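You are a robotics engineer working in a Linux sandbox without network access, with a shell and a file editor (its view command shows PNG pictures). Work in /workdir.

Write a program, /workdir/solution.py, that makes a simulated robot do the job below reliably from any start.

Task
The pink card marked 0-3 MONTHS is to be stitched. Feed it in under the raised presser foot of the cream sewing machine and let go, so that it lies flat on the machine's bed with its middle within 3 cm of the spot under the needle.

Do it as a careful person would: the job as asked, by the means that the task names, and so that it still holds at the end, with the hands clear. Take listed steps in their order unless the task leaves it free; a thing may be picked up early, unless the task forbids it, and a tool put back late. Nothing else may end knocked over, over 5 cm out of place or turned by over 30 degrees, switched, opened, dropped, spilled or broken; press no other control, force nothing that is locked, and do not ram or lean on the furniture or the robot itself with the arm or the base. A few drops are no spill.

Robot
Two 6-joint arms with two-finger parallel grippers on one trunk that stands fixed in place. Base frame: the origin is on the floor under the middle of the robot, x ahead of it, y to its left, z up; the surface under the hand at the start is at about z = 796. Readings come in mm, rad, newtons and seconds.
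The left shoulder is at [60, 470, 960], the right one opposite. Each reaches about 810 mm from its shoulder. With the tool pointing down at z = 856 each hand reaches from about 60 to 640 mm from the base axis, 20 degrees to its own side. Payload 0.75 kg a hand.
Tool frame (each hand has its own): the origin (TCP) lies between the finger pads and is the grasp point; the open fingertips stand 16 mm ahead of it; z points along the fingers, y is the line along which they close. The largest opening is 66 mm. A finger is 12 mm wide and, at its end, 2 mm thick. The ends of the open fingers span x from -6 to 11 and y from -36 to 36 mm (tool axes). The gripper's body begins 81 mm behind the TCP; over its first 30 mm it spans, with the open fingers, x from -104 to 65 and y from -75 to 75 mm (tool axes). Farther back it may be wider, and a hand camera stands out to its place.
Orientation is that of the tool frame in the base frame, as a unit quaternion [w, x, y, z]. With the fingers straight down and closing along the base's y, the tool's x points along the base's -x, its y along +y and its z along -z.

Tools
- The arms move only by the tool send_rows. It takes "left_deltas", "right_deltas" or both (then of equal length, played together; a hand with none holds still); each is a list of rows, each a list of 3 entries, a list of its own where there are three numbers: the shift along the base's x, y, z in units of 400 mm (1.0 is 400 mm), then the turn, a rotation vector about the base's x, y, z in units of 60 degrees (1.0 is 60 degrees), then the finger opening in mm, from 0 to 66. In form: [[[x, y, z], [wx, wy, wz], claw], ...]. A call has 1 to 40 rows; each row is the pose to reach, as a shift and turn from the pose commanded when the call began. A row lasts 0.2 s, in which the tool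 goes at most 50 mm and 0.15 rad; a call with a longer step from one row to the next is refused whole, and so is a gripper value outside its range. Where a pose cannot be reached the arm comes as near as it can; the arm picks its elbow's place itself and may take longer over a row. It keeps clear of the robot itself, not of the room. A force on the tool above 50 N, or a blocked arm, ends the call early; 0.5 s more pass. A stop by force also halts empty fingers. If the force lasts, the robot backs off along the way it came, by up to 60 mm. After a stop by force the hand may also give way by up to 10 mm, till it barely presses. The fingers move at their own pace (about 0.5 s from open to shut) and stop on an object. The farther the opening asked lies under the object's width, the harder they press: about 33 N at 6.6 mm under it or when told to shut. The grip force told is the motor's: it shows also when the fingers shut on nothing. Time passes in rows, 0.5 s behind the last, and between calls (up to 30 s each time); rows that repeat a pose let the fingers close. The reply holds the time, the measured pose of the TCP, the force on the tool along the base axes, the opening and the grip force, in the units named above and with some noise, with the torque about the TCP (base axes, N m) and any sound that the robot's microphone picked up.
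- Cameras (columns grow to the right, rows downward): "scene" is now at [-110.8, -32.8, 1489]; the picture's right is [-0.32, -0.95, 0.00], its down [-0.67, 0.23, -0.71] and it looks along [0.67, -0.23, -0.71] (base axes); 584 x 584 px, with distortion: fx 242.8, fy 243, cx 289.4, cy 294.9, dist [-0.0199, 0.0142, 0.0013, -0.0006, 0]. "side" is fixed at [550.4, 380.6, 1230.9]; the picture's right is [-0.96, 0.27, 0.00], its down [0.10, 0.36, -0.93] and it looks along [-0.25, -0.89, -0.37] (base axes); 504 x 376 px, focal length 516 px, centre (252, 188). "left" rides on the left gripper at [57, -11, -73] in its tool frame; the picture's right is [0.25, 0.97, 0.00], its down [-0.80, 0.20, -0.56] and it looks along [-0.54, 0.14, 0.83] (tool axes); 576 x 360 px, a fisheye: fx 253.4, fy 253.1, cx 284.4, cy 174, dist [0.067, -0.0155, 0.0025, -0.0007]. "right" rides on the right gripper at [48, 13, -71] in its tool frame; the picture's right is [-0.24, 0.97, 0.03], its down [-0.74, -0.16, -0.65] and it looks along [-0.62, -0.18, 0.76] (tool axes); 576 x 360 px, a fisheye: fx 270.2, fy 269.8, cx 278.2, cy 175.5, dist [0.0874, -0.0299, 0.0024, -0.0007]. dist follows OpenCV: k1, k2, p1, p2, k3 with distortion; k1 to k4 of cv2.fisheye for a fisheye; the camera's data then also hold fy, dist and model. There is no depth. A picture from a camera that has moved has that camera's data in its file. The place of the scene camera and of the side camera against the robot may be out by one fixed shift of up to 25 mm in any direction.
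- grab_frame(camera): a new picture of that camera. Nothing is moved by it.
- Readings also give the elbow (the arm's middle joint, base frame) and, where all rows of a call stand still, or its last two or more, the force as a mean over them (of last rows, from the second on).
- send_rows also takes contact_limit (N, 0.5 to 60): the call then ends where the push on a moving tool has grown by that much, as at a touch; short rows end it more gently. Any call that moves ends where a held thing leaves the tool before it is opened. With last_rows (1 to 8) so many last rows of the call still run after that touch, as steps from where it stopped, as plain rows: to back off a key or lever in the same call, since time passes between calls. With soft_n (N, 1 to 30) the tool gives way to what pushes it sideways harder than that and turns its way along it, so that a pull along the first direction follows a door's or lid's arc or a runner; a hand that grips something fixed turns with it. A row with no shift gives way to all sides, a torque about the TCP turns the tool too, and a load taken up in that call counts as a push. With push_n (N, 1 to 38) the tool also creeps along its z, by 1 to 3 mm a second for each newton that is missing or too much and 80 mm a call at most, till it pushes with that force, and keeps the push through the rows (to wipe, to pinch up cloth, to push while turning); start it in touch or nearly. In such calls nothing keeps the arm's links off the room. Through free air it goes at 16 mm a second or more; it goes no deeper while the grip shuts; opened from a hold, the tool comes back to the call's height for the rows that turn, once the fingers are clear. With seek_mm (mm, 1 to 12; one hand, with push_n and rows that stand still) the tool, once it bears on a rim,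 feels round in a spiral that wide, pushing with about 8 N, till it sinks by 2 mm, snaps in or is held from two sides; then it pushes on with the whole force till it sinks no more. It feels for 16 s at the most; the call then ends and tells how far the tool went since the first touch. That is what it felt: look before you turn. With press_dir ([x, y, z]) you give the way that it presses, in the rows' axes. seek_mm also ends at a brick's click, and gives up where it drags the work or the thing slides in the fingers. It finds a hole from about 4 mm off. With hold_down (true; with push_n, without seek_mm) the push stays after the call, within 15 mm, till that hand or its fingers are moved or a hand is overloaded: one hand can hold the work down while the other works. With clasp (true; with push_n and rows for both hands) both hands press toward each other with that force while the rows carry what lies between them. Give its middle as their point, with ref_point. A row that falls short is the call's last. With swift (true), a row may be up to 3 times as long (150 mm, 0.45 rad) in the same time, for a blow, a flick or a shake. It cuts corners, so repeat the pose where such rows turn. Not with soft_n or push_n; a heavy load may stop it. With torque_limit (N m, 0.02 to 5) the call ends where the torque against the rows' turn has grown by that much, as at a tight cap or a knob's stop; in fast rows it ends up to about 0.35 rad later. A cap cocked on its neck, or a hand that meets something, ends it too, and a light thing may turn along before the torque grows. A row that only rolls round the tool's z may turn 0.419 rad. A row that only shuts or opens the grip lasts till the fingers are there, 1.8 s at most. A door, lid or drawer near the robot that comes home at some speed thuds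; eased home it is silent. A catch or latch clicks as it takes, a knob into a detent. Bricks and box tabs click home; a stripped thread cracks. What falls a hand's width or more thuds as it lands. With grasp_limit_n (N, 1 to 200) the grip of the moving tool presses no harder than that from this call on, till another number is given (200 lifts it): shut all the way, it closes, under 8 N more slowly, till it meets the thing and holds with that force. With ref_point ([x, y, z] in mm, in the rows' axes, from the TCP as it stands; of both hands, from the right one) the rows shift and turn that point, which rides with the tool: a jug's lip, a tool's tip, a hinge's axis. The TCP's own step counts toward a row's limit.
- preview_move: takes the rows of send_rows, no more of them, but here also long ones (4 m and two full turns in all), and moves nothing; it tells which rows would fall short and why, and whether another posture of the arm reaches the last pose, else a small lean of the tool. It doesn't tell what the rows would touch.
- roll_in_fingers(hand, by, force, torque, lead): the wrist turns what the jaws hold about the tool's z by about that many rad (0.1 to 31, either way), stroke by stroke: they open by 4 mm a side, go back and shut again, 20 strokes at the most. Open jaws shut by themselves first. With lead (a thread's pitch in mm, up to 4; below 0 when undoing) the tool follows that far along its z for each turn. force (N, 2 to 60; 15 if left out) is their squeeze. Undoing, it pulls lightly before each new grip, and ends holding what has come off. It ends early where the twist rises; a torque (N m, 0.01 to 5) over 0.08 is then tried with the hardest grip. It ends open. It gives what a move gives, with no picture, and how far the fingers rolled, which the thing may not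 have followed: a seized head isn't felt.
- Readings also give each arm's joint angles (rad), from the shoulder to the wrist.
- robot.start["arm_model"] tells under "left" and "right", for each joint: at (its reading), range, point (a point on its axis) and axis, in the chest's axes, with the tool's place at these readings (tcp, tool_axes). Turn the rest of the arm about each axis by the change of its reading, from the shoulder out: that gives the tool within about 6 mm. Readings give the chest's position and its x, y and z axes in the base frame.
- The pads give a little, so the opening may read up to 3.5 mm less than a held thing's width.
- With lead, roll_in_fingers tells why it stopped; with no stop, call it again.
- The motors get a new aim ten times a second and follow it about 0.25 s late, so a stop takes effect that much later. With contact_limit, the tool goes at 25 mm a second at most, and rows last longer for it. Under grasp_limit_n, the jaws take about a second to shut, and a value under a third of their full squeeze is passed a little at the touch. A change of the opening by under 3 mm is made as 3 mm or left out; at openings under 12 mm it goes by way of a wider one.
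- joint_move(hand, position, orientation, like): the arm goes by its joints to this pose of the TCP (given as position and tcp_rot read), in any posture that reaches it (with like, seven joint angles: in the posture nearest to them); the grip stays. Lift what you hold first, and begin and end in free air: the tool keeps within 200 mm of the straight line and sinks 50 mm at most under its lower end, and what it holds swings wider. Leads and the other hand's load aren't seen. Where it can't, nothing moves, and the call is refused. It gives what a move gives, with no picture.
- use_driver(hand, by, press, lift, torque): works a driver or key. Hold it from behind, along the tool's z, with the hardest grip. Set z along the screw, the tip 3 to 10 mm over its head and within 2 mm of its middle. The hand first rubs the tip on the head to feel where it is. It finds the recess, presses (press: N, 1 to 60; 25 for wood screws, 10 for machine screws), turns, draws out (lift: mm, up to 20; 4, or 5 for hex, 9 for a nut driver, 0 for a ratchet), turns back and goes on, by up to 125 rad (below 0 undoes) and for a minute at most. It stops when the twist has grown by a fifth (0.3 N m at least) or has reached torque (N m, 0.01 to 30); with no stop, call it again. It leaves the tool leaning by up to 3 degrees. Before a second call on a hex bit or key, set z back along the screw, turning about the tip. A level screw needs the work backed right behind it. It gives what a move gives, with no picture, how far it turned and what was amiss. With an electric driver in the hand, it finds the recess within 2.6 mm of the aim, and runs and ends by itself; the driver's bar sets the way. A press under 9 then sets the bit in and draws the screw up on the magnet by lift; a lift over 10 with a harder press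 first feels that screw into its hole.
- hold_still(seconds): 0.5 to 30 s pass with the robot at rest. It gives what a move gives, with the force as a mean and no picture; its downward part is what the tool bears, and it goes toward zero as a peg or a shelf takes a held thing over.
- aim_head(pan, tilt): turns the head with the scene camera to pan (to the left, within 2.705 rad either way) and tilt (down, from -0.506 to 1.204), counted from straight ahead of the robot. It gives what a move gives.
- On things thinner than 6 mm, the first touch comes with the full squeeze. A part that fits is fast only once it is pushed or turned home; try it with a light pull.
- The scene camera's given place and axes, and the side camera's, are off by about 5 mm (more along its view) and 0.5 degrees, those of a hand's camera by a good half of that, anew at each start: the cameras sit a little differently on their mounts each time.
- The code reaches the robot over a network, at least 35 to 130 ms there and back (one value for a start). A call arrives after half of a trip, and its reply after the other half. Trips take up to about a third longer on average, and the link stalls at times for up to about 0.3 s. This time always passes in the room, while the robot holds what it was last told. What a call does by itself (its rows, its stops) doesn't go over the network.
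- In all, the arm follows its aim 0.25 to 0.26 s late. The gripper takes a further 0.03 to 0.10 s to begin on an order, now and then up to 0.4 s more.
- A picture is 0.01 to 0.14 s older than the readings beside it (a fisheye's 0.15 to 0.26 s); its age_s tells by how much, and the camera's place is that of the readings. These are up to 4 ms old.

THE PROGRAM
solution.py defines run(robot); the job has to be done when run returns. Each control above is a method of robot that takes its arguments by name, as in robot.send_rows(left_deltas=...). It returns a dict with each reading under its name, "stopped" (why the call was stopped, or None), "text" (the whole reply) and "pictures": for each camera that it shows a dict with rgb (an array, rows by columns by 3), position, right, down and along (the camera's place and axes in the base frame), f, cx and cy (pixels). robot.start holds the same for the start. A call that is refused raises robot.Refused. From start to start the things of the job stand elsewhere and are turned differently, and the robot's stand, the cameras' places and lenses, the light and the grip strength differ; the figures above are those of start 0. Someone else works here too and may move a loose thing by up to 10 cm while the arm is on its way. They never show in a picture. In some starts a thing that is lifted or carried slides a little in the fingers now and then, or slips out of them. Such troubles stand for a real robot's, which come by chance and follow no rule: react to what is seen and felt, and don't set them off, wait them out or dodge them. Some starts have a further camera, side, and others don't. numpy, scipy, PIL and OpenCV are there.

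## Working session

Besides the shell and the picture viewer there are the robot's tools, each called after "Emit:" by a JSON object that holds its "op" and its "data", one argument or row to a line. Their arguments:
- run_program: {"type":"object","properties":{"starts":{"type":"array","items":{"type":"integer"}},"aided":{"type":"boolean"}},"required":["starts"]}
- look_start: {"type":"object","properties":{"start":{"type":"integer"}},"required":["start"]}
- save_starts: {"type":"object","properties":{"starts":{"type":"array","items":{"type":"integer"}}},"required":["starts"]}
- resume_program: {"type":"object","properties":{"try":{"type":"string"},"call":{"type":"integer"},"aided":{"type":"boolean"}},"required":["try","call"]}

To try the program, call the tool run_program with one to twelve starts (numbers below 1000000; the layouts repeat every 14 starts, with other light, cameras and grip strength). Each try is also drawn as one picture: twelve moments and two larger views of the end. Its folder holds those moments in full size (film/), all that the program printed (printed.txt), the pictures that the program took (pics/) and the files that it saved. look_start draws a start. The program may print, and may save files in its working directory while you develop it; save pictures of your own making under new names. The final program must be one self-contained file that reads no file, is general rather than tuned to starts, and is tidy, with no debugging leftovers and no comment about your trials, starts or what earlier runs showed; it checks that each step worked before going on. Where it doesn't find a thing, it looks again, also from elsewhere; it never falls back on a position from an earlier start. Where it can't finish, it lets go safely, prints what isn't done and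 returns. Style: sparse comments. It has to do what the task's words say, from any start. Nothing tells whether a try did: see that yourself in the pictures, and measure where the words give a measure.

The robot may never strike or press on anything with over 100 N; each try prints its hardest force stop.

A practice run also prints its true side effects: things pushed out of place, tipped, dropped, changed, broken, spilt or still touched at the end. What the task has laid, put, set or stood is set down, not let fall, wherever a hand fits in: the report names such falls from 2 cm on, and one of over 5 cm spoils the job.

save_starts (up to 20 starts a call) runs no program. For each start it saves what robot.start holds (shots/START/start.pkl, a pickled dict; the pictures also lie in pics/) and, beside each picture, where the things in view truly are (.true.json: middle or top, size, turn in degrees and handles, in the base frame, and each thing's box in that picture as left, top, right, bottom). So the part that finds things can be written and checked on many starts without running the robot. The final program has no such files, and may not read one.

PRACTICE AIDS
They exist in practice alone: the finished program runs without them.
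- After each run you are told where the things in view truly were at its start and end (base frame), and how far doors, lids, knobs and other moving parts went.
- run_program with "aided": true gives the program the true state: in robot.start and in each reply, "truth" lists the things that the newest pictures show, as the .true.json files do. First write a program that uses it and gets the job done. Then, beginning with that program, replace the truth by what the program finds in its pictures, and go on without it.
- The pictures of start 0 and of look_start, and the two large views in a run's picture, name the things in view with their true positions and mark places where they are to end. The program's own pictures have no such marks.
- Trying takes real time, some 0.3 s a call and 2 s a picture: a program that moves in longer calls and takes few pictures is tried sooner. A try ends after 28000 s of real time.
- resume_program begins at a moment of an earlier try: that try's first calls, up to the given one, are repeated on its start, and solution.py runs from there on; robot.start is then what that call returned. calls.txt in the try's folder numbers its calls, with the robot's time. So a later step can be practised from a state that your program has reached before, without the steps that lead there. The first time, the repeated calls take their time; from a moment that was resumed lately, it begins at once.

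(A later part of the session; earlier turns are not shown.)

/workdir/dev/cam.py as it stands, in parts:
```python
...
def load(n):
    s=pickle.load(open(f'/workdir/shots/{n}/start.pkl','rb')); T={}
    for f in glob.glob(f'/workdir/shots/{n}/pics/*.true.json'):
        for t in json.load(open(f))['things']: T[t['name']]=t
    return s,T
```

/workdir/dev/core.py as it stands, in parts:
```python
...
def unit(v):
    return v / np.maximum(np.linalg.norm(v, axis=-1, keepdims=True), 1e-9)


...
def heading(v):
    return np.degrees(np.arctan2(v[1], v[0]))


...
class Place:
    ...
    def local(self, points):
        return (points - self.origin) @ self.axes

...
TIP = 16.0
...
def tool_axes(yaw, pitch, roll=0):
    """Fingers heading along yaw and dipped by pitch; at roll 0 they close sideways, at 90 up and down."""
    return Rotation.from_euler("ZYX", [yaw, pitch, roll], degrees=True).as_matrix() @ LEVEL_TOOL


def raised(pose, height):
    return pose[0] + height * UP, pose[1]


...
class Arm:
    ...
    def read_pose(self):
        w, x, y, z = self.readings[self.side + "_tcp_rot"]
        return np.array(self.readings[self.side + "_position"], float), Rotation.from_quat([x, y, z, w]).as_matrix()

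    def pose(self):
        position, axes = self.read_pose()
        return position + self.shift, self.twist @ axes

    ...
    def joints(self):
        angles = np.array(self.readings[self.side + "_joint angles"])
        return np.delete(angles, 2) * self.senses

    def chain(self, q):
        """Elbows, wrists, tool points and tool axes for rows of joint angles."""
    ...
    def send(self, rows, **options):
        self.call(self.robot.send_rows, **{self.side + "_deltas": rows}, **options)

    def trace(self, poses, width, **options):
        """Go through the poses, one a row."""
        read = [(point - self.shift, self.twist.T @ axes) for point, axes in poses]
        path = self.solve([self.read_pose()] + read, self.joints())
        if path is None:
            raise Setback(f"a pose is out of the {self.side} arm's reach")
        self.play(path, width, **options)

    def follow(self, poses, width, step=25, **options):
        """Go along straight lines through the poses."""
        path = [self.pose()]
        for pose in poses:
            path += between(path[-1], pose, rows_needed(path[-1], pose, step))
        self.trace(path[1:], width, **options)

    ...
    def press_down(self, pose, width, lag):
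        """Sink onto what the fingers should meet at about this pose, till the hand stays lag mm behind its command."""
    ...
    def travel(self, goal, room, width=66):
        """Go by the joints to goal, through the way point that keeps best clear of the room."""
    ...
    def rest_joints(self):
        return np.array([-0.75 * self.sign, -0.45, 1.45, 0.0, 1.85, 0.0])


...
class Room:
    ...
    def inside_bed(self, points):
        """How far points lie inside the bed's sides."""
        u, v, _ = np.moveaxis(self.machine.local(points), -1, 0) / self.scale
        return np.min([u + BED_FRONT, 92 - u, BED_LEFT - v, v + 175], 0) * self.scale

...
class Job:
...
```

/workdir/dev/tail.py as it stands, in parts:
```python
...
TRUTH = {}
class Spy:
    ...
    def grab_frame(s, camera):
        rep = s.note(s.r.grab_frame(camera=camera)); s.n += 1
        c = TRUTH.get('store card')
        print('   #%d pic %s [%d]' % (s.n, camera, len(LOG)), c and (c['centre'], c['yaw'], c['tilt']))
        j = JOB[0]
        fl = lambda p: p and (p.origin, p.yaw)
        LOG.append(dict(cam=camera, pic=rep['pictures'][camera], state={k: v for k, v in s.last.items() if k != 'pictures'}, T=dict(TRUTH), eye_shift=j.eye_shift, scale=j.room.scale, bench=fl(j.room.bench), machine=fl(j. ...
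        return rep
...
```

```bash
cd /workdir/dev; cat > b3.py <<'EOF'
def C():
    robot.grab_frame('scene'); return np.array(TRUTH['store card']['centre'])
c = [C()]
def go(d):
    p, a = arm.pose(); arm.follow([(p + d, a)], 66, step=4); c.append(C()); e = unit(d)
    print('%.0f/%.0f z%.1f' % ((c[-1] - c[-2]) @ e, (arm.pose()[0] - p) @ e, arm.pose()[0][2] - z0))
z0 = arm.pose()[0][2]
for k in range(7):
    print('| d%d:' % (2.5 * k))
    go(14 * M.axes[:, 0]); go(-14 * M.axes[:, 0]); arm.send([[[0, 0, -2.5 / 400], [0, 0, 0], 66]])
EOF
python res.py 030_start208 20 b3.py
```

```text
(no output)
```

Emit:
{"op": "resume_program", "data": {
  "try": "030_start208",
  "call": 93,
  "aided": true
}}

```text
start 208: the program ran to its end; ended at 180 s after 36 calls; force stops 0; side effects: card is still touched; picture: runs/032_start208/film.png
truly, at the start (base frame, mm): store card middle [354.0, -24.0, 833.0], turned -178.0 degrees; sewing machine bed top [538.0, -216.0, 898.0], turned -88.0 degrees; sewing machine sew button middle [503.0, -265.0, 1044.0], slid to -0.0 (shut 0.0, open 3.0); sewing machine foot lever middle [520.0, -149.0, 1023.0], turned to 0.1 degrees (shut 0.0, open 50.0); sewing machine stitch dial middle [479.0, -441.0, 985.0], turned to 0.0 degrees (shut 0.0, open 120.0); sewing machine needle bar middle [536.0, -197.0, 965.0], slid to 1.0 (shut 0.0, open 26.0); sewing machine middle [552.0, -311.0, 981.0], turned -88.0 degrees; sewing machine presser foot middle [549.0, -196.0, 941.0], slid to 0.0 (shut 0.0, open 22.0); bobbin middle [571.0, 151.0, 837.0], turned 139.0 degrees; sewing machine power switch middle [469.0, -468.0, 858.0], slid to -0.0 (shut 0.0, open 13.0); fabric shaver power switch middle [652.0, 67.0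, 913.0], slid to -0.0 (shut 0.0, open 13.0); bobbin middle [626.0, 126.0, 837.0], turned -127.0 degrees; denim patch middle [406.0, 399.0, 833.0], its own corners [[465.0, 458.0, 832.0], [351.0, 455.0, 836.0], [348.0, 342.0, 832.0], [461.0, 345.0, 832.0]], 100% lying open; fabric shaver middle [675.0, 54.0, 896.0], turned -118.0 degrees; belt punch lever middle [644.0, 316.0, 1055.0], turned to -0.0 degrees (shut 0.0, open 32.0)
truly, at the end (base frame, mm): store card middle [517.0, -173.0, 900.0], turned 127.0 degrees; sewing machine bed top [538.0, -216.0, 898.0], turned -88.0 degrees; sewing machine presser foot middle [549.0, -196.0, 941.0], slid to 0.0 (shut 0.0, open 22.0); sewing machine needle bar middle [536.0, -197.0, 965.0], slid to 1.4 (shut 0.0, open 26.0); sewing machine foot lever middle [520.0, -149.0, 1023.0], turned to 0.1 degrees (shut 0.0, open 50.0); sewing machine sew button middle [503.0, -265.0, 1044.0], slid to -0.0 (shut 0.0, open 3.0); sewing machine middle [552.0, -311.0, 981.0], turned -88.0 degrees; sewing machine stitch dial middle [479.0, -441.0, 985.0], turned to 0.0 degrees (shut 0.0, open 120.0); sewing machine power switch middle [469.0, -468.0, 858.0], slid to -0.0 (shut 0.0, open 13.0); fabric shaver power switch middle [652.0, 67.0, 913.0], slid to -0.0 (shut 0.0, open 13.0); fabric shaver middle [675.0, 54.0, 896.0], turned -118.0 degrees; sewing machine cord middle [710.0, -401.0, 847.0]; bobbin middle [571.0, 151.0, 837.0], turned 139.0 degrees; bobbin middle [626.0, 126.0, 837.0], turned -127.0 degrees; bobbin middle [679.0, 134.0, 837.0], turned -153.0 degrees; sewing machine hand wheel middle [559.0, -506.0, 1037.0], turned to 0.0 degrees (shut 0.0, open 360.0)
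truly, parts that move: sewing machine sew button slides from 0 (shut) to 3 (open) mm: -0 at the start, -0 to -0 on the way, -0 at the end; sewing machine foot lever turns from 0 (shut) to 50 (open) degrees: 0.1 at the start, 0.1 to 0.1 on the way, 0.1 at the end; sewing machine stitch dial turns from 0 (shut) to 120 (open) degrees: 0 at the start, 0 to 0 on the way, 0 at the end; sewing machine needle bar slides from 0 (shut) to 26 (open) mm: 1 at the start, 1 to 1.4 on the way, 1.4 at the end; sewing machine presser foot slides from 0 (shut) to 22 (open) mm: 0 at the start, 0 to 0 on the way, 0 at the end; sewing machine power switch slides from 0 (shut) to 13 (open) mm: -0 at the start, -0 to -0 on the way, -0 at the end; fabric shaver power switch slides from 0 (shut) to 13 (open) mm: -0 at the start, -0 to -0 on the way, -0 at the end; belt punch lever turns from 0 (shut) to 32 (open) degrees: -0 at the start, -0 to -0 on the way, -0 at the end
| d0: 0/15 z0.4 0/12 z2.4 | d2: 3/13 z-0.5 3/13 z-0.2 | d5: 12/14 z-0.8 4/13 z-0.4 | d7: 12/13 z-0.9 11/11 z-0.7 | d10: 11/11 z-1.3 11/11 z-0.9 | d12: 12/12 z-1.2 10/11 z-0.9 | d15: 9/10 z-1.5 9/10 z-1.0
```

```bash
cd /workdir/dev; python res.py 030_start205 20 b3.py
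```

```text
(no output)
```

Emit:
{"op": "resume_program", "data": {
  "try": "030_start205",
  "call": 91,
  "aided": true
}}

```text
start 205: the program ran to its end; ended at 190 s after 36 calls; force stops 0; side effects: card is still touched; picture: runs/033_start205/film.png
truly, at the start (base frame, mm): store card middle [581.0, -269.0, 835.0], turned -180.0 degrees; sewing machine bed top [619.0, -474.0, 901.0], turned -90.0 degrees; sewing machine sew button middle [582.0, -522.0, 1047.0], slid to -0.0 (shut 0.0, open 3.0); sewing machine foot lever middle [603.0, -406.0, 1026.0], turned to 0.1 degrees (shut 0.0, open 50.0); denim patch middle [510.0, 145.0, 835.0], its own corners [[571.0, 202.0, 835.0], [458.0, 204.0, 839.0], [450.0, 91.0, 835.0], [564.0, 89.0, 835.0]], 100% lying open; sewing machine stitch dial middle [551.0, -696.0, 987.0], turned to 0.0 degrees (shut 0.0, open 120.0); sewing machine presser foot middle [630.0, -455.0, 944.0], slid to 0.0 (shut 0.0, open 22.0); sewing machine middle [629.0, -570.0, 984.0], turned -90.0 degrees; fabric shaver power switch middle [662.0, -198.0, 915.0], slid to -0.0 (shut 0.0, open 13.0)
truly, at the end (base frame, mm): store card middle [569.0, -443.0, 905.0], turned 141.0 degrees; sewing machine bed top [619.0, -474.0, 901.0], turned -90.0 degrees; sewing machine presser foot middle [630.0, -455.0, 944.0], slid to 0.0 (shut 0.0, open 22.0); sewing machine needle bar middle [617.0, -455.0, 967.0], slid to 1.3 (shut 0.0, open 26.0); sewing machine foot lever middle [603.0, -406.0, 1026.0], turned to 0.1 degrees (shut 0.0, open 50.0); thermostat dial middle [301.0, 796.0, 1247.0], turned to 120.0 degrees (shut 0.0, open 240.0); sewing machine sew button middle [582.0, -522.0, 1047.0],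 slid to -0.0 (shut 0.0, open 3.0); fabric shaver power switch middle [662.0, -198.0, 915.0], slid to -0.0 (shut 0.0, open 13.0); sewing machine middle [629.0, -570.0, 984.0], turned -90.0 degrees; fabric shaver middle [685.0, -186.0, 899.0], turned -62.0 degrees; bobbin middle [709.0, -107.0, 840.0], turned 138.0 degrees; sewing machine stitch dial middle [551.0, -696.0, 987.0], turned to 0.0 degrees (shut 0.0, open 120.0); sewing machine power switch middle [540.0, -723.0, 861.0], slid to -0.0 (shut 0.0, open 13.0); sewing machine cord middle [783.0, -666.0, 849.0]; bobbin middle [804.0, -117.0, 840.0], turned 160.0 degrees; bobbin middle [761.0, -52.0, 840.0], turned 170.0 degrees
truly, parts that move: sewing machine sew button slides from 0 (shut) to 3 (open) mm: -0 at the start, -0 to -0 on the way, -0 at the end; sewing machine foot lever turns from 0 (shut) to 50 (open) degrees: 0.1 at the start, 0.1 to 0.1 on the way, 0.1 at the end; sewing machine stitch dial turns from 0 (shut) to 120 (open) degrees: 0 at the start, 0 to 0 on the way, 0 at the end; sewing machine presser foot slides from 0 (shut) to 22 (open) mm: 0 at the start, 0 to 0 on the way, 0 at the end; fabric shaver power switch slides from 0 (shut) to 13 (open) mm: -0 at the start, -0 to -0 on the way, -0 at the end; thermostat dial turns from 0 (shut) to 240 (open) degrees: 120 at the start, 120 to 120 on the way, 120 at the end; hook rail second hook turns from 0 (shut) to 42 (open) degrees: 42 at the start, 42 to 42 on the way, 42 at the end; sewing machine power switch slides from 0 (shut) to 13 (open) mm: -0 at the start, -0 to -0 on the way, -0 at the end
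| d0: 2/14 z0.7 3/13 z0.0 | d2: 1/15 z0.6 2/14 z-0.2 | d5: 1/15 z0.3 2/14 z-0.1 | d7: 1/14 z0.2 1/14 z-0.1 | d10: 0/14 z0.1 1/14 z-0.2 | d12: 0/16 z-0.1 3/15 z-0.3 | d15: 0/16 z-0.2 2/13 z-0.4
```

```bash
cd /workdir/dev; grep -A1 "pressed #89" ../runs/023_start3/trace.txt | cut -c1-150; grep -A1 "pressed #96" ../runs/030_start203/trace.txt| cut -c1-150; grep -A1 "pressed #136" ../runs/030_start207/trace.txt| cut -c1-150; grep -A1 "pressed #111" ../runs/030_start205/trace.txt| cut -c1-150; 
cat > rp.sh <<'EOF'
#!/bin/sh
# rp.sh RUN call body
i=$(grep -A1 "pressed #$2 " ../runs/$1/trace.txt | tail -1 | sed 's/.*scene \[\([0-9]*\)\].*/\1/'); python res.py $1 $i $3
EOF
chmod +x rp.sh; sed -i 's/range(7)/range(6)/' b3.py; ./rp.sh 023_start3 89 b3.py
```

```text
  pressed #89 [43.2 19.4 11.6 10.2  8.4  6.8  4.4  3.4  3.4  3. ] xy [2.5 1.3]
   #90 pic scene [20] ([526.0, -394.0, 982.0], 149.0, 0)
  pressed #96 [41.8 19.1 11.9 10.   8.7  6.5  4.3  2.1  0.1 -0.3 -0.6 -0.8] xy [1.5 1.7]
   #97 pic scene [20] ([550.0, -303.0, 984.0], 160.0, 0)
  pressed #136 [41.  21.2  9.8  8.5  6.3  4.   2.5  2.3  2.3] xy [ 0.1 -1.8]
   #137 pic scene [30] ([602.0, -593.0, 1000.0], 134.0, 0)
  pressed #111 [41.6 20.  10.5  8.7  7.6  7.6  7.6] xy [ 1.3 -0.1]
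   #112 pic scene [25] ([582.0, -445.0, 903.0], 136.0, 0)
```

Emit:
{"op": "resume_program", "data": {
  "try": "023_start3",
  "call": 89,
  "aided": true
}}

```text
start 3: the program ran to its end; ended at 192 s after 31 calls; force stops 0; side effects: card is still touched; picture: runs/034_start3/film.png
truly, at the start (base frame, mm): store card middle [375.0, -211.0, 909.0], turned 178.0 degrees; sewing machine bed top [555.0, -430.0, 981.0], turned -92.0 degrees; blue bib middle [467.0, 459.0, 908.0], its own corners [[542.0, 534.0, 908.0], [408.0, 541.0, 908.0], [395.0, 387.0, 908.0], [529.0, 380.0, 909.0]], 100% lying open; sewing machine sew button middle [513.0, -481.0, 1140.0], slid to -0.0 (shut 0.0, open 3.0); sewing machine foot lever middle [541.0, -356.0, 1117.0], turned to 0.1 degrees (shut 0.0, open 50.0); sewing machine needle bar middle [554.0, -409.0, 1053.0], slid to 1.0 (shut 0.0, open 28.0); yarn winder crank middle [643.0, 492.0, 970.0], turned to -0.0 degrees (shut 0.0, open 360.0); sewing machine presser foot middle [569.0, -410.0, 1027.0], slid to 0.0 (shut 0.0, open 24.0); denim patch middle [460.0, 250.0, 909.0], its own corners [[529.0, 310.0, 908.0], [406.0, 315.0, 913.0], [392.0, 193.0, 908.0], [516.0, 186.0, 908.0]], 100% lying open; sewing machine middle [562.0, -535.0, 1071.0], turned -92.0 degrees; sewing machine stitch dial middle [472.0, -671.0, 1075.0], turned to 0.0 degrees (shut 0.0, open 120.0); yarn winder cone middle [744.0, 516.0, 1003.0], turned to -0.0 degrees (shut 0.0, open 360.0); sewing machine power switch middle [459.0, -699.0, 937.0], slid to -0.0 (shut 0.0, open 15.0); fabric shaver power switch middle [639.0, -210.0, 996.0], slid to -0.0 (shut 0.0, open 15.0); bag strap middle [738.0, 323.0, 909.0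], turned 178.0 degrees
truly, at the end (base frame, mm): store card middle [537.0, -394.0, 984.0], turned 149.0 degrees; sewing machine bed top [555.0, -430.0, 981.0], turned -92.0 degrees; sewing machine presser foot middle [569.0, -410.0, 1027.0], slid to 0.0 (shut 0.0, open 24.0); sewing machine needle bar middle [554.0, -409.0, 1053.0], slid to 1.4 (shut 0.0, open 28.0); sewing machine foot lever middle [541.0, -356.0, 1117.0], turned to 0.1 degrees (shut 0.0, open 50.0); sewing machine sew button middle [513.0, -481.0, 1140.0], slid to -0.0 (shut 0.0, open 3.0); sewing machine middle [562.0, -535.0, 1071.0], turned -92.0 degrees; fabric shaver power switch middle [639.0, -210.0, 996.0], slid to -0.0 (shut 0.0, open 15.0); fabric shaver middle [663.0, -196.0, 978.0], turned -61.0 degrees; sewing machine stitch dial middle [472.0, -671.0, 1075.0], turned to 0.0 degrees (shut 0.0, open 120.0); sewing machine power switch middle [459.0, -699.0, 937.0], slid to -0.0 (shut 0.0, open 15.0); sewing machine cord middle [727.0, -646.0, 924.0]; blue bib middle [467.0, 459.0, 908.0], its own corners [[542.0, 534.0, 908.0], [408.0, 541.0, 908.0], [395.0, 387.0, 908.0], [529.0, 380.0, 909.0]], 100% lying open; bobbin middle [733.0, -55.0, 913.0], turned 165.0 degrees
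truly, parts that move: sewing machine sew button slides from 0 (shut) to 3 (open) mm: -0 at the start, -0 to -0 on the way, -0 at the end; sewing machine foot lever turns from 0 (shut) to 50 (open) degrees: 0.1 at the start, 0.1 to 0.1 on the way, 0.1 at the end; sewing machine needle bar slides from 0 (shut) to 28 (open) mm: 1 at the start, 1 to 1.6 on the way, 1.4 at the end; yarn winder crank turns from 0 (shut) to 360 (open) degrees: -0 at the start, -0 to -0 on the way, -0 at the end; sewing machine presser foot slides from 0 (shut) to 24 (open) mm: 0 at the start, 0 to 0 on the way, 0 at the end; sewing machine stitch dial turns from 0 (shut) to 120 (open) degrees: 0 at the start, 0 to 0 on the way, 0 at the end; yarn winder cone turns from 0 (shut) to 360 (open) degrees: -0 at the start, -0 to -0 on the way, -0 at the end; sewing machine power switch slides from 0 (shut) to 15 (open) mm: -0 at the start, -0 to -0 on the way, -0 at the end
| d0: 14/14 z0.0 2/14 z-0.2 | d2: 1/15 z-0.1 1/13 z-0.2 | d5: 1/15 z-0.6 1/14 z-0.8 | d7: 1/15 z-1.0 2/14 z-0.8 | d10: 1/15 z-1.0 1/15 z-1.0 | d12: 1/16 z-1.3 1/14 z-1.7
```

```bash
cd /workdir/dev; ./rp.sh 030_start203 96 b3.py
```

```text
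(no output)
```

Emit:
{"op": "resume_program", "data": {
  "try": "030_start203",
  "call": 96,
  "aided": true
}}

```text
start 203: the program ran to its end; ended at 187 s after 31 calls; force stops 0; side effects: card is still touched; picture: runs/035_start203/film.png
truly, at the start (base frame, mm): store card middle [524.0, -55.0, 910.0], turned -178.0 degrees; sewing machine bed top [584.0, -335.0, 983.0], turned -88.0 degrees; sewing machine sew button middle [545.0, -389.0, 1144.0], slid to -0.0 (shut 0.0, open 3.0); blue bib middle [427.0, 560.0, 909.0], its own corners [[497.0, 641.0, 909.0], [361.0, 638.0, 909.0], [359.0, 482.0, 909.0], [495.0, 484.0, 910.0]], 100% lying open; sewing machine foot lever middle [564.0, -260.0, 1121.0], turned to 0.1 degrees (shut 0.0, open 50.0); denim patch middle [435.0, 347.0, 910.0], its own corners [[501.0, 413.0, 909.0], [375.0, 409.0, 914.0], [371.0, 284.0, 909.0], [497.0, 287.0, 909.0]], 100% lying open; sewing machine needle bar middle [581.0, -313.0, 1057.0], slid to 1.0 (shut 0.0, open 29.0); sewing machine presser foot middle [596.0, -313.0, 1030.0], slid to 0.0 (shut 0.0, open 24.0); yarn winder crank middle [602.0, 606.0, 972.0], turned to -0.0 degrees (shut 0.0, open 360.0); sewing machine middle [599.0, -440.0, 1075.0], turned -88.0 degrees; sewing machine stitch dial middle [518.0, -584.0, 1078.0], turned to 0.0 degrees (shut 0.0, open 120.0); belt punch lever middle [700.0, 255.0, 1156.0], turned to -0.0 degrees (shut 0.0, open 32.0); yarn winder cone middle [703.0, 639.0, 1005.0], turned to -0.0 degrees (shut 0.0, open 360.0); bag strap middle [711.0, 442.0, 910.0], turned -178.0 degrees; bag strap middle [713.0, 394.0, 910.0], turned -178.0 degrees; sewing machine power switch middle [507.0, -614.0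, 938.0], slid to -0.0 (shut 0.0, open 15.0)
truly, at the end (base frame, mm): store card middle [551.0, -302.0, 985.0], turned 162.0 degrees; sewing machine bed top [584.0, -335.0, 983.0], turned -88.0 degrees; sewing machine presser foot middle [596.0, -313.0, 1030.0], slid to 0.0 (shut 0.0, open 24.0); sewing machine needle bar middle [581.0, -313.0, 1056.0], slid to 1.6 (shut 0.0, open 29.0); sewing machine foot lever middle [564.0, -260.0, 1121.0], turned to 0.1 degrees (shut 0.0, open 50.0); sewing machine sew button middle [545.0, -389.0, 1144.0], slid to -0.0 (shut 0.0, open 3.0); sewing machine middle [599.0, -440.0, 1075.0], turned -88.0 degrees; sewing machine stitch dial middle [518.0, -584.0, 1078.0], turned to 0.0 degrees (shut 0.0, open 120.0); sewing machine power switch middle [507.0, -614.0, 938.0], slid to -0.0 (shut 0.0, open 15.0); sewing machine cord middle [774.0, -540.0, 925.0]; blue bib middle [427.0, 560.0, 909.0], its own corners [[497.0, 641.0, 909.0], [361.0, 638.0, 909.0], [359.0, 482.0, 909.0], [495.0, 484.0, 910.0]], 100% lying open; fabric shaver power switch middle [742.0, -16.0, 999.0], slid to -0.0 (shut 0.0, open 15.0); bobbin middle [645.0, 50.0, 914.0], turned -151.0 degrees; fabric shaver middle [771.0, -19.0, 980.0], turned -96.0 degrees; yarn winder crank middle [602.0, 606.0, 972.0], turned to -0.0 degrees (shut 0.0, open 360.0); sewing machine plug middle [850.0, -583.0, 930.0], turned -177.0 degrees
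truly, parts that move: sewing machine sew button slides from 0 (shut) to 3 (open) mm: -0 at the start, -0 to -0 on the way, -0 at the end; sewing machine foot lever turns from 0 (shut) to 50 (open) degrees: 0.1 at the start, 0.1 to 0.1 on the way, 0.1 at the end; sewing machine needle bar slides from 0 (shut) to 29 (open) mm: 1 at the start, 1 to 1.6 on the way, 1.6 at the end; sewing machine presser foot slides from 0 (shut) to 24 (open) mm: 0 at the start, 0 to 0 on the way, 0 at the end; yarn winder crank turns from 0 (shut) to 360 (open) degrees: -0 at the start, -0 to -0 on the way, -0 at the end; sewing machine stitch dial turns from 0 (shut) to 120 (open) degrees: 0 at the start, 0 to 0 on the way, 0 at the end; belt punch lever turns from 0 (shut) to 32 (open) degrees: -0 at the start, -0 to -0 on the way, -0 at the end; yarn winder cone turns from 0 (shut) to 360 (open) degrees: -0 at the start, -0 to -0 on the way, -0 at the end
| d0: 2/15 z0.1 1/14 z0.0 | d2: 1/14 z-0.3 1/13 z0.0 | d5: 1/14 z-0.4 1/14 z-0.6 | d7: 0/15 z-0.8 0/14 z-0.8 | d10: 0/15 z-0.9 1/14 z-0.8 | d12: 2/14 z-1.3 1/13 z-1.1
```

```bash
cd /workdir/dev; cat > b4.py <<'EOF'
def C():
    robot.grab_frame('scene'); return np.array(TRUTH['store card']['centre'])
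c = [C()]
def go(d):
    p, a = arm.pose(); arm.follow([(p + d, a)], 66, step=4); c.append(C()); e = unit(d)
    print('%.0f/%.0f' % ((c[-1] - c[-2]) @ e, (arm.pose()[0] - p) @ e))
p, a = arm.pose(); spot = p + a @ [0, 33, TIP]; yaw = heading(a[:, 2])
print('on card', job.card.local(spot).round(), 'inside', room.inside_bed(spot))
for pitch in (36, 28, 52):
    arm.follow([raised(arm.pose(), 25)], 66); ax = tool_axes(yaw, pitch, 90)
    arm.press_down((spot - ax @ [0, 33, TIP], ax), 66, 3.3)
    print('| p%d' % pitch)
    for k in range(3):
        go(12 * M.axes[:, 1]); go(-12 * M.axes[:, 1]); arm.send([[[0, 0, -4 / 400], [0, 0, 0], 66]])
    robot.grab_frame('right')
EOF
./rp.sh 030_start203 96 b4.py
```

```text
(no output)
```

Emit:
{"op": "resume_program", "data": {
  "try": "030_start203",
  "call": 96,
  "aided": true
}}

```text
start 203: the program crashed; ended at 187 s after 32 calls; force stops 0; side effects: none; picture: runs/036_start203/film.png
truly, at the start (base frame, mm): store card middle [524.0, -55.0, 910.0], turned -178.0 degrees; sewing machine bed top [584.0, -335.0, 983.0], turned -88.0 degrees; sewing machine sew button middle [545.0, -389.0, 1144.0], slid to -0.0 (shut 0.0, open 3.0); blue bib middle [427.0, 560.0, 909.0], its own corners [[497.0, 641.0, 909.0], [361.0, 638.0, 909.0], [359.0, 482.0, 909.0], [495.0, 484.0, 910.0]], 100% lying open; sewing machine foot lever middle [564.0, -260.0, 1121.0], turned to 0.1 degrees (shut 0.0, open 50.0); denim patch middle [435.0, 347.0, 910.0], its own corners [[501.0, 413.0, 909.0], [375.0, 409.0, 914.0], [371.0, 284.0, 909.0], [497.0, 287.0, 909.0]], 100% lying open; sewing machine needle bar middle [581.0, -313.0, 1057.0], slid to 1.0 (shut 0.0, open 29.0); sewing machine presser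 foot middle [596.0, -313.0, 1030.0], slid to 0.0 (shut 0.0, open 24.0); yarn winder crank middle [602.0, 606.0, 972.0], turned to -0.0 degrees (shut 0.0, open 360.0); sewing machine middle [599.0, -440.0, 1075.0], turned -88.0 degrees; sewing machine stitch dial middle [518.0, -584.0, 1078.0], turned to 0.0 degrees (shut 0.0, open 120.0); belt punch lever middle [700.0, 255.0, 1156.0], turned to -0.0 degrees (shut 0.0, open 32.0); yarn winder cone middle [703.0, 639.0, 1005.0], turned to -0.0 degrees (shut 0.0, open 360.0); bag strap middle [711.0, 442.0, 910.0], turned -178.0 degrees; bag strap middle [713.0, 394.0, 910.0], turned -178.0 degrees; sewing machine power switch middle [507.0, -614.0, 938.0], slid to -0.0 (shut 0.0, open 15.0)
truly, at the end (base frame, mm): store card middle [550.0, -302.0, 984.0], turned 160.0 degrees; sewing machine bed top [584.0, -335.0, 983.0], turned -88.0 degrees; sewing machine needle bar middle [581.0, -313.0, 1056.0], slid to 1.4 (shut 0.0, open 29.0); sewing machine presser foot middle [596.0, -313.0, 1030.0], slid to 0.0 (shut 0.0, open 24.0); sewing machine foot lever middle [564.0, -260.0, 1121.0], turned to 0.1 degrees (shut 0.0, open 50.0); sewing machine sew button middle [545.0, -389.0, 1144.0], slid to -0.0 (shut 0.0, open 3.0); sewing machine middle [599.0, -440.0, 1075.0], turned -88.0 degrees; sewing machine stitch dial middle [518.0, -584.0, 1078.0], turned to 0.0 degrees (shut 0.0, open 120.0); sewing machine power switch middle [507.0, -614.0, 938.0], slid to -0.0 (shut 0.0, open 15.0); sewing machine cord middle [774.0, -540.0, 925.0]; blue bib middle [427.0, 560.0, 909.0], its own corners [[497.0, 641.0, 909.0], [361.0, 638.0, 909.0], [359.0, 482.0, 909.0], [495.0, 484.0, 910.0]], 100% lying open; fabric shaver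 power switch middle [742.0, -16.0, 999.0], slid to -0.0 (shut 0.0, open 15.0); bobbin middle [645.0, 50.0, 914.0], turned -151.0 degrees; fabric shaver middle [771.0, -19.0, 980.0], turned -96.0 degrees; yarn winder crank middle [602.0, 606.0, 972.0], turned to -0.0 degrees (shut 0.0, open 360.0)
truly, parts that move: sewing machine sew button slides from 0 (shut) to 3 (open) mm: -0 at the start, -0 to -0 on the way, -0 at the end; sewing machine foot lever turns from 0 (shut) to 50 (open) degrees: 0.1 at the start, 0.1 to 0.1 on the way, 0.1 at the end; sewing machine needle bar slides from 0 (shut) to 29 (open) mm: 1 at the start, 1 to 1.4 on the way, 1.4 at the end; sewing machine presser foot slides from 0 (shut) to 24 (open) mm: 0 at the start, 0 to 0 on the way, 0 at the end; yarn winder crank turns from 0 (shut) to 360 (open) degrees: -0 at the start, -0 to -0 on the way, -0 at the end; sewing machine stitch dial turns from 0 (shut) to 120 (open) degrees: 0 at the start, 0 to 0 on the way, 0 at the end; belt punch lever turns from 0 (shut) to 32 (open) degrees: -0 at the start, -0 to -0 on the way, -0 at the end; yarn winder cone turns from 0 (shut) to 360 (open) degrees: -0 at the start, -0 to -0 on the way, -0 at the end
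on card [-27. -22.   1.] inside 15.174764547460368 | p36 1/10 0/12 0/12 0/11 0/1 0/12
Traceback (most recent call last):
  File "solution.py", line 1537, in run
    with contextlib.redirect_stdout(buf): _run(Spy(robot))
                                          ~~~~^^^^^^^^^^^^
  File "solution.py", line 1563, in _run
    arm.press_down((spot - ax @ [0, 33, TIP], ax), 66, 3.3)
    ~~~~~~~~~~~~~~^^^^^^^^^^^^^^^^^^^^^^^^^^^^^^^^^^^^^^^^^
  File "solution.py", line 1525, in pd
    try: _pd(s, pose, *a, **k)
         ~~~^^^^^^^^^^^^^^^^^^
  File "solution.py", line 682, in press_down
    self.reach(raised(pose, 20), width, step=12)
    ~~~~~~~~~~^^^^^^^^^^^^^^^^^^^^^^^^^^^^^^^^^^
  File "solution.py", line 672, in reach
    raise Setback(f"the {self.side} hand fell {miss:.0f} mm short")
<run_path>.Setback: the right hand fell 19 mm short
```

```bash
cd /workdir/dev; python beds.py bench '027*' '030*'; grep "> slide\|plan_slide\|see_card\|Setb\|find_bench" ../runs/030_start200/trace.txt | cut -c1-250
```

```text
027_start100 #27 r face [47 66] dir   81 len 284 got 277  -4 turn  21 [-1.5 -1.4 -1.4 -1.5] miss [ 5.5 -0.6  0.5]
027_start101 #27 r face [39 73] dir   79 len  92 got  91  -4 turn   0 [-2.7 -2.8 -2.8 -2.6] miss [ 2.9 -1.8 -0.1]
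027_start102 #27 l face [-67  58] dir -107 len 104 got  97   7 turn   9 [-0.5 -1.2 -1.2 -1. ] miss [14.8 -1.9 -0.2]
027_start103 #27 l face [-37  73] dir -136 len 126 got 110  -4 turn -14 [-1.3 -1.5 -1.5 -1.4] miss [9.1 2.9 0.7]
027_start104 #30 r face [15 73] dir  166 len 121 got 112  -4 turn  -7 [-1.8 -1.8 -1.8 -1.8] miss [5.4 0.4 0.7]
027_start105 #26 r face [42 50] dir  140 len 189 got 186   0 turn   0 [0.6 0.5 0.5 0.7] miss [3.6 3.3 1.1]
027_start106 #26 r face [56 73] dir   76 len  53 got  17  -0 turn   1 [ 0.1  0.1 -0.  -0. ] miss [ 3.3 -1.6  0. ]
027_start106 #52 r edge [58 58] dir  124 len  37 got  20  -1 turn   1 [-0.9 -0.9 -1.  -1.1] miss [10.3  0.1 -0.3]
027_start107 #27 r face [ 1 73] dir -168 len 180 got 169  -3 turn  -7 [-3.1 -3.2 -3.3 -3. ] miss [ 9.9  2.9 -0.3]
027_start108 #25 r face [28 73] dir  138 len 177 got 174  -4 turn  -1 [1.3 1.4 1.4 1.3] miss [ 3.1 -0.9 -0. ]
027_start109 #30 r face [14 73] dir -137 len 313 got 300  -3 turn -26 [3.4 2.2 1.3 1.3] miss [3.3 4.7 1.2]
027_start110 #26 r face [56 73] dir   78 len  54 got  52  -2 turn   0 [ 0.1 -0.  -0.1 -0. ] miss [ 2.4 -1.   0.3]
027_start111 #29 r face [44 58] dir  136 len 147 got 133  -2 turn -11 [-1.4 -1.5 -1.6 -1.6] miss [10.2  0.7  1.2]
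030_start117 #27 l face [-38  73] dir -135 len 127 got  93   3 turn   1 [-1.3 -1.4 -1.4 -1.4] miss [5.2 0.6 0.9]
030_start117 #54 l edge [-66  58] dir -108 len  46 got  32  -1 turn  -2 [-4.2 -4.3 -4.3 -4.3] miss [10.4  4.3  0.6]
030_start200 #25 l face [-47  58] dir -129 len 109 got  29   1 turn  -2 [4.7 4.8 4.8 4.8] miss [11.4  0.3 -0.6]
030_start200 #46 l edge [-49  58] dir  -62 len  64 got  49 -16 turn -45 [5.5 5.4 5.3 5.3] miss [ 0.5  1.7 -0.4]
030_start200 #70 r edge [75 58] dir  -51 len  43 got  13  14 turn  35 [ 0.2  0.2 -0.  -0.1] miss [-1.7 -0.1  0.2]
030_start200 #91 l edge [-53  58] dir -123 len  64 got  42  -5 turn   0 [6.  5.9 5.8 5.7] miss [15.2  2.2 -0.1]
030_start201 #28 l face [-38  73] dir -136 len 129 got  55   1 turn   0 [-4.7 -5.4 -5.5 -5.5] miss [7.9 1.  0.4]
030_start201 #56 l edge [-42  58] dir -132 len  85 got  70   3 turn   2 [-6.1 -6.3 -6.3 -6.3] miss [12.8  4.5  1. ]
030_start202 #26 r face [15 73] dir  166 len 124 got 114  -2 turn  -4 [-1.3 -1.3 -1.3 -1.4] miss [ 5.8 -1.5  0.8]
030_start203 #27 r face [41 50] dir  140 len 193 got 189   0 turn   0 [-1.7 -1.9 -1.9 -1.9] miss [3.9 2.4 1.4]
030_start204 #24 r face [56 73] dir  125 len  39 got  26  -3 turn   2 [2.7 2.6 2.6 2.6] miss [ 7.8  1.8 -0.4]
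030_start204 #48 r edge [59 58] dir  124 len  25 got  10   0 turn   0 [-0.3 -0.3 -0.5 -0.5] miss [ 9.7 -1.6 -0.4]
030_start205 #24 r face [ 0 73] dir -168 len 182 got 177  -6 turn  -1 [2.8 2.7 2.7 2.7] miss [ 7.8  5.8 -0.2]
030_start206 #27 r face [28 73] dir  138 len 181 got 124  -0 turn -12 [1.7 1.7 1.7 1.7] miss [ 8.4 -2.6  0.2]
030_start206 #51 r edge [80 58] dir   99 len  67 got  54   3 turn   4 [-0.9 -1.  -1.  -1. ] miss [14.3 -4.3 -0.1]
030_start207 #26 r face [33 66] dir -157 len 314 got 288   6 turn -48 [-0.3 -0.5 -0.6 -0.6] miss [4.1 4.9 1.4]
030_start207 #49 r face [-19  73] dir  -76 len 122 got 101   9 turn -21 [-0.1 -0.4 -0.6 -0.7] miss [4.1 4.6 0.3]
030_start207 #73 r face [-32  73] dir -142 len  14 got  10  -1 turn  -1 [-1.  -1.4 -1.6 -1.7] miss [2.1 1.3 0.7]
030_start208 #24 r face [58 73] dir  125 len  38 got  33  -2 turn  -2 [3.5 3.3 3.3 3.5] miss [3.9 0.5 0.3]
030_start209 #25 r face [43 58] dir  137 len 150 got 134   0 turn  -8 [0.7 0.9 0.8 0.7] miss [16.5 -1.3  1.3]
030_start210 #27 r face [68 66] dir   27 len 202 got 199  -5 turn   1 [-2.6 -2.9 -2.8 -2.9] miss [ 1.7 -0.   2.6]
  find_bench 1.1s P([322.1  45.7 799.9] 4.6)
  find_bench 1.0s P([329.5  39.5 798.1] 4.6)
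> slide (P([346.5  40.9 799.3] 5.1))
  plan_slide 1.3s {arm=left joints=[-0.8  0.3  1.8 -0.   0.4  0. ] press=([467.4  63.  819.9] R[-46.8  58.    0. ]) width=0 stroke=[-108.6   -8.7    0. ] end=P([346.5  40.9 799.3] 5.1) on_face=True}
  see_card 0.7s (1.000 P([426.   46.9 799.3] 3.2))
Setback: the card did not follow the finger.
  see_card 0.8s (1.000 P([426.1  46.8 799.3] 3.1))
> slide (P([394.6   4.2 799.3] 3.1))
  plan_slide 0.3s {arm=left joints=[-0.9  0.3  1.9  0.   0.4  0. ] press=([443.9  96.5 817.5] R[-49.1  58.    0. ]) width=0 stroke=[-22.8 -59.8   0. ] end=P([408.5  -1.  799.3] 4.1) on_face=False}
  see_card 0.8s (1.000 P([393.7   6.4 799.3] -42.2))
Setback: the card did not follow the finger.
  see_card 0.8s (1.000 P([393.6   6.4 799.3] -42.1))
> slide (P([394.4   6.5 799.3] 4.6))
  plan_slide 0.3s {arm=right joints=[ 0.8  0.4  1.7  0.5  0.6 -0.8] press=([376.7 -43.8 817.5] R[75. 58.  0.]) width=0 stroke=[39.3 17.4  0. ] end=P([412.8  18.4 799.3] -31.7) on_face=False}
  see_card 0.8s (1.000 P([399.   24.3 799.3] -7.3))
Setback: the card did not follow the finger.
  see_card 0.8s (1.000 P([399.1  24.5 799.3] -7.3))
> slide (P([348.1  20.4 799.3] -7.3))
  plan_slide 0.4s {arm=left joints=[-0.9  0.3  1.9 -0.   0.4  0. ] press=([475.4  34.  817.5] R[-52.7  58.    0. ]) width=0 stroke=[-63.8  -5.3   0. ] end=P([348.5  18.6 799.3] -5.7) on_face=False}
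  see_card 0.8s (1.000 P([357.2  26.9 799.3] -7.1))
  see_card 0.8s (1.000 P([357.1  26.9 799.3] -7.0))
  see_card 0.8s (1.000 P([ 576.4 -239.9  864.3] -58.4))
```

Emit:
{"op": "save_starts", "data": {
  "starts": [205]
}}

```text
shots/205: start.pkl, pics/000_scene.true.json, pics/000_right.true.json, pics/000_left.true.json, pics/000_side.true.json
```

```bash
cd /workdir/dev; cat > t_start.py <<'EOF'
import pickle,sys,numpy as np
from core import *
np.set_printoptions(precision=2,suppress=True,linewidth=200)
class R:
    Refused=Exception
for s in [205]+list(range(0,80)):
    S=pickle.load(open(f'/workdir/shots/{s}/start.pkl','rb'))
    r=R(); r.start=S; j=Job(r)
    for a in j.arms:
        q=a.joints()
        if q[2]<0.6 or s==205:
            out=[]
            a.play=lambda path,w,**k: out.append(path)
            try: a.travel(np.r_[q[0],a.rest_joints()[1:]],j.room)
            except Setback as e: pass
            print(s,a.side,q,'read',a.read_pose()[0],'fk',a.chain(q[None])[2][0],[p[:4,2] for p in out], S['arm_model'][a.side]['range'][3] if s==205 else '')
EOF
python t_start.py
```

```text
205 right [ 0.02 -0.24  1.44 -0.    1.95  0.02] read [ 322.8 -465.1 1174.7] fk [ 323.   -464.85 1174.79] [array([1.44, 1.44, 1.45, 1.45])] [0.03491, 3.10669]
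205 left [-1.12  0.89  0.15 -0.    2.11 -1.11] read [ 290.1   -3.6 1055.4] fk [ 289.7    -3.56 1055.27] [array([0.15, 0.21, 0.26, 0.31])] [0.03491, 3.10669]
0 left [-1.13  0.76  0.55 -0.    1.85 -1.13] read [ 289.6  -15.2 1014.2] fk [ 289.42  -14.95 1014.81] [array([0.55, 0.6 , 0.65, 0.71])] 
8 left [-1.13  0.88  0.31 -0.    1.97 -1.13] read [ 289.6  -22.9 1018.1] fk [ 289.9   -22.84 1017.35] [array([0.31, 0.35, 0.4 , 0.45])] 
34 left [-1.06  0.47  0.59 -0.    2.1  -1.06] read [ 279.1   81.1 1149.8] fk [ 278.99   81.06 1149.59] [array([0.59, 0.67, 0.76, 0.85])] 
36 left [-1.12  0.73  0.58 -0.    1.84 -1.12] read [ 290.5   -9.9 1018.7] fk [ 290.22  -10.11 1018.54] [array([0.58, 0.63, 0.68, 0.74])] 
43 left [-1.11  0.72  0.46 -0.    1.98 -1.11] read [ 290.5    7.  1060.4] fk [ 290.74    7.34 1060.14] [array([0.46, 0.52, 0.59, 0.66])] 
69 left [-1.13  0.8   0.41 -0.    1.94 -1.13] read [ 290.3  -12.9 1030.2] fk [ 290.17  -12.78 1030.57] [array([0.41, 0.48, 0.54, 0.6 ])] 
70 left [-1.14  0.85  0.38 -0.    1.93 -1.13] read [ 289.3  -23.1 1014.6] fk [ 289.1   -23.17 1014.17] [array([0.38, 0.45, 0.51, 0.57])] 
71 left [-1.11  0.81  0.29 -0.    2.06 -1.11] read [ 290.4    1.6 1060.7] fk [ 290.23    1.65 1060.89] [array([0.29, 0.36, 0.43, 0.5 ])] 
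```

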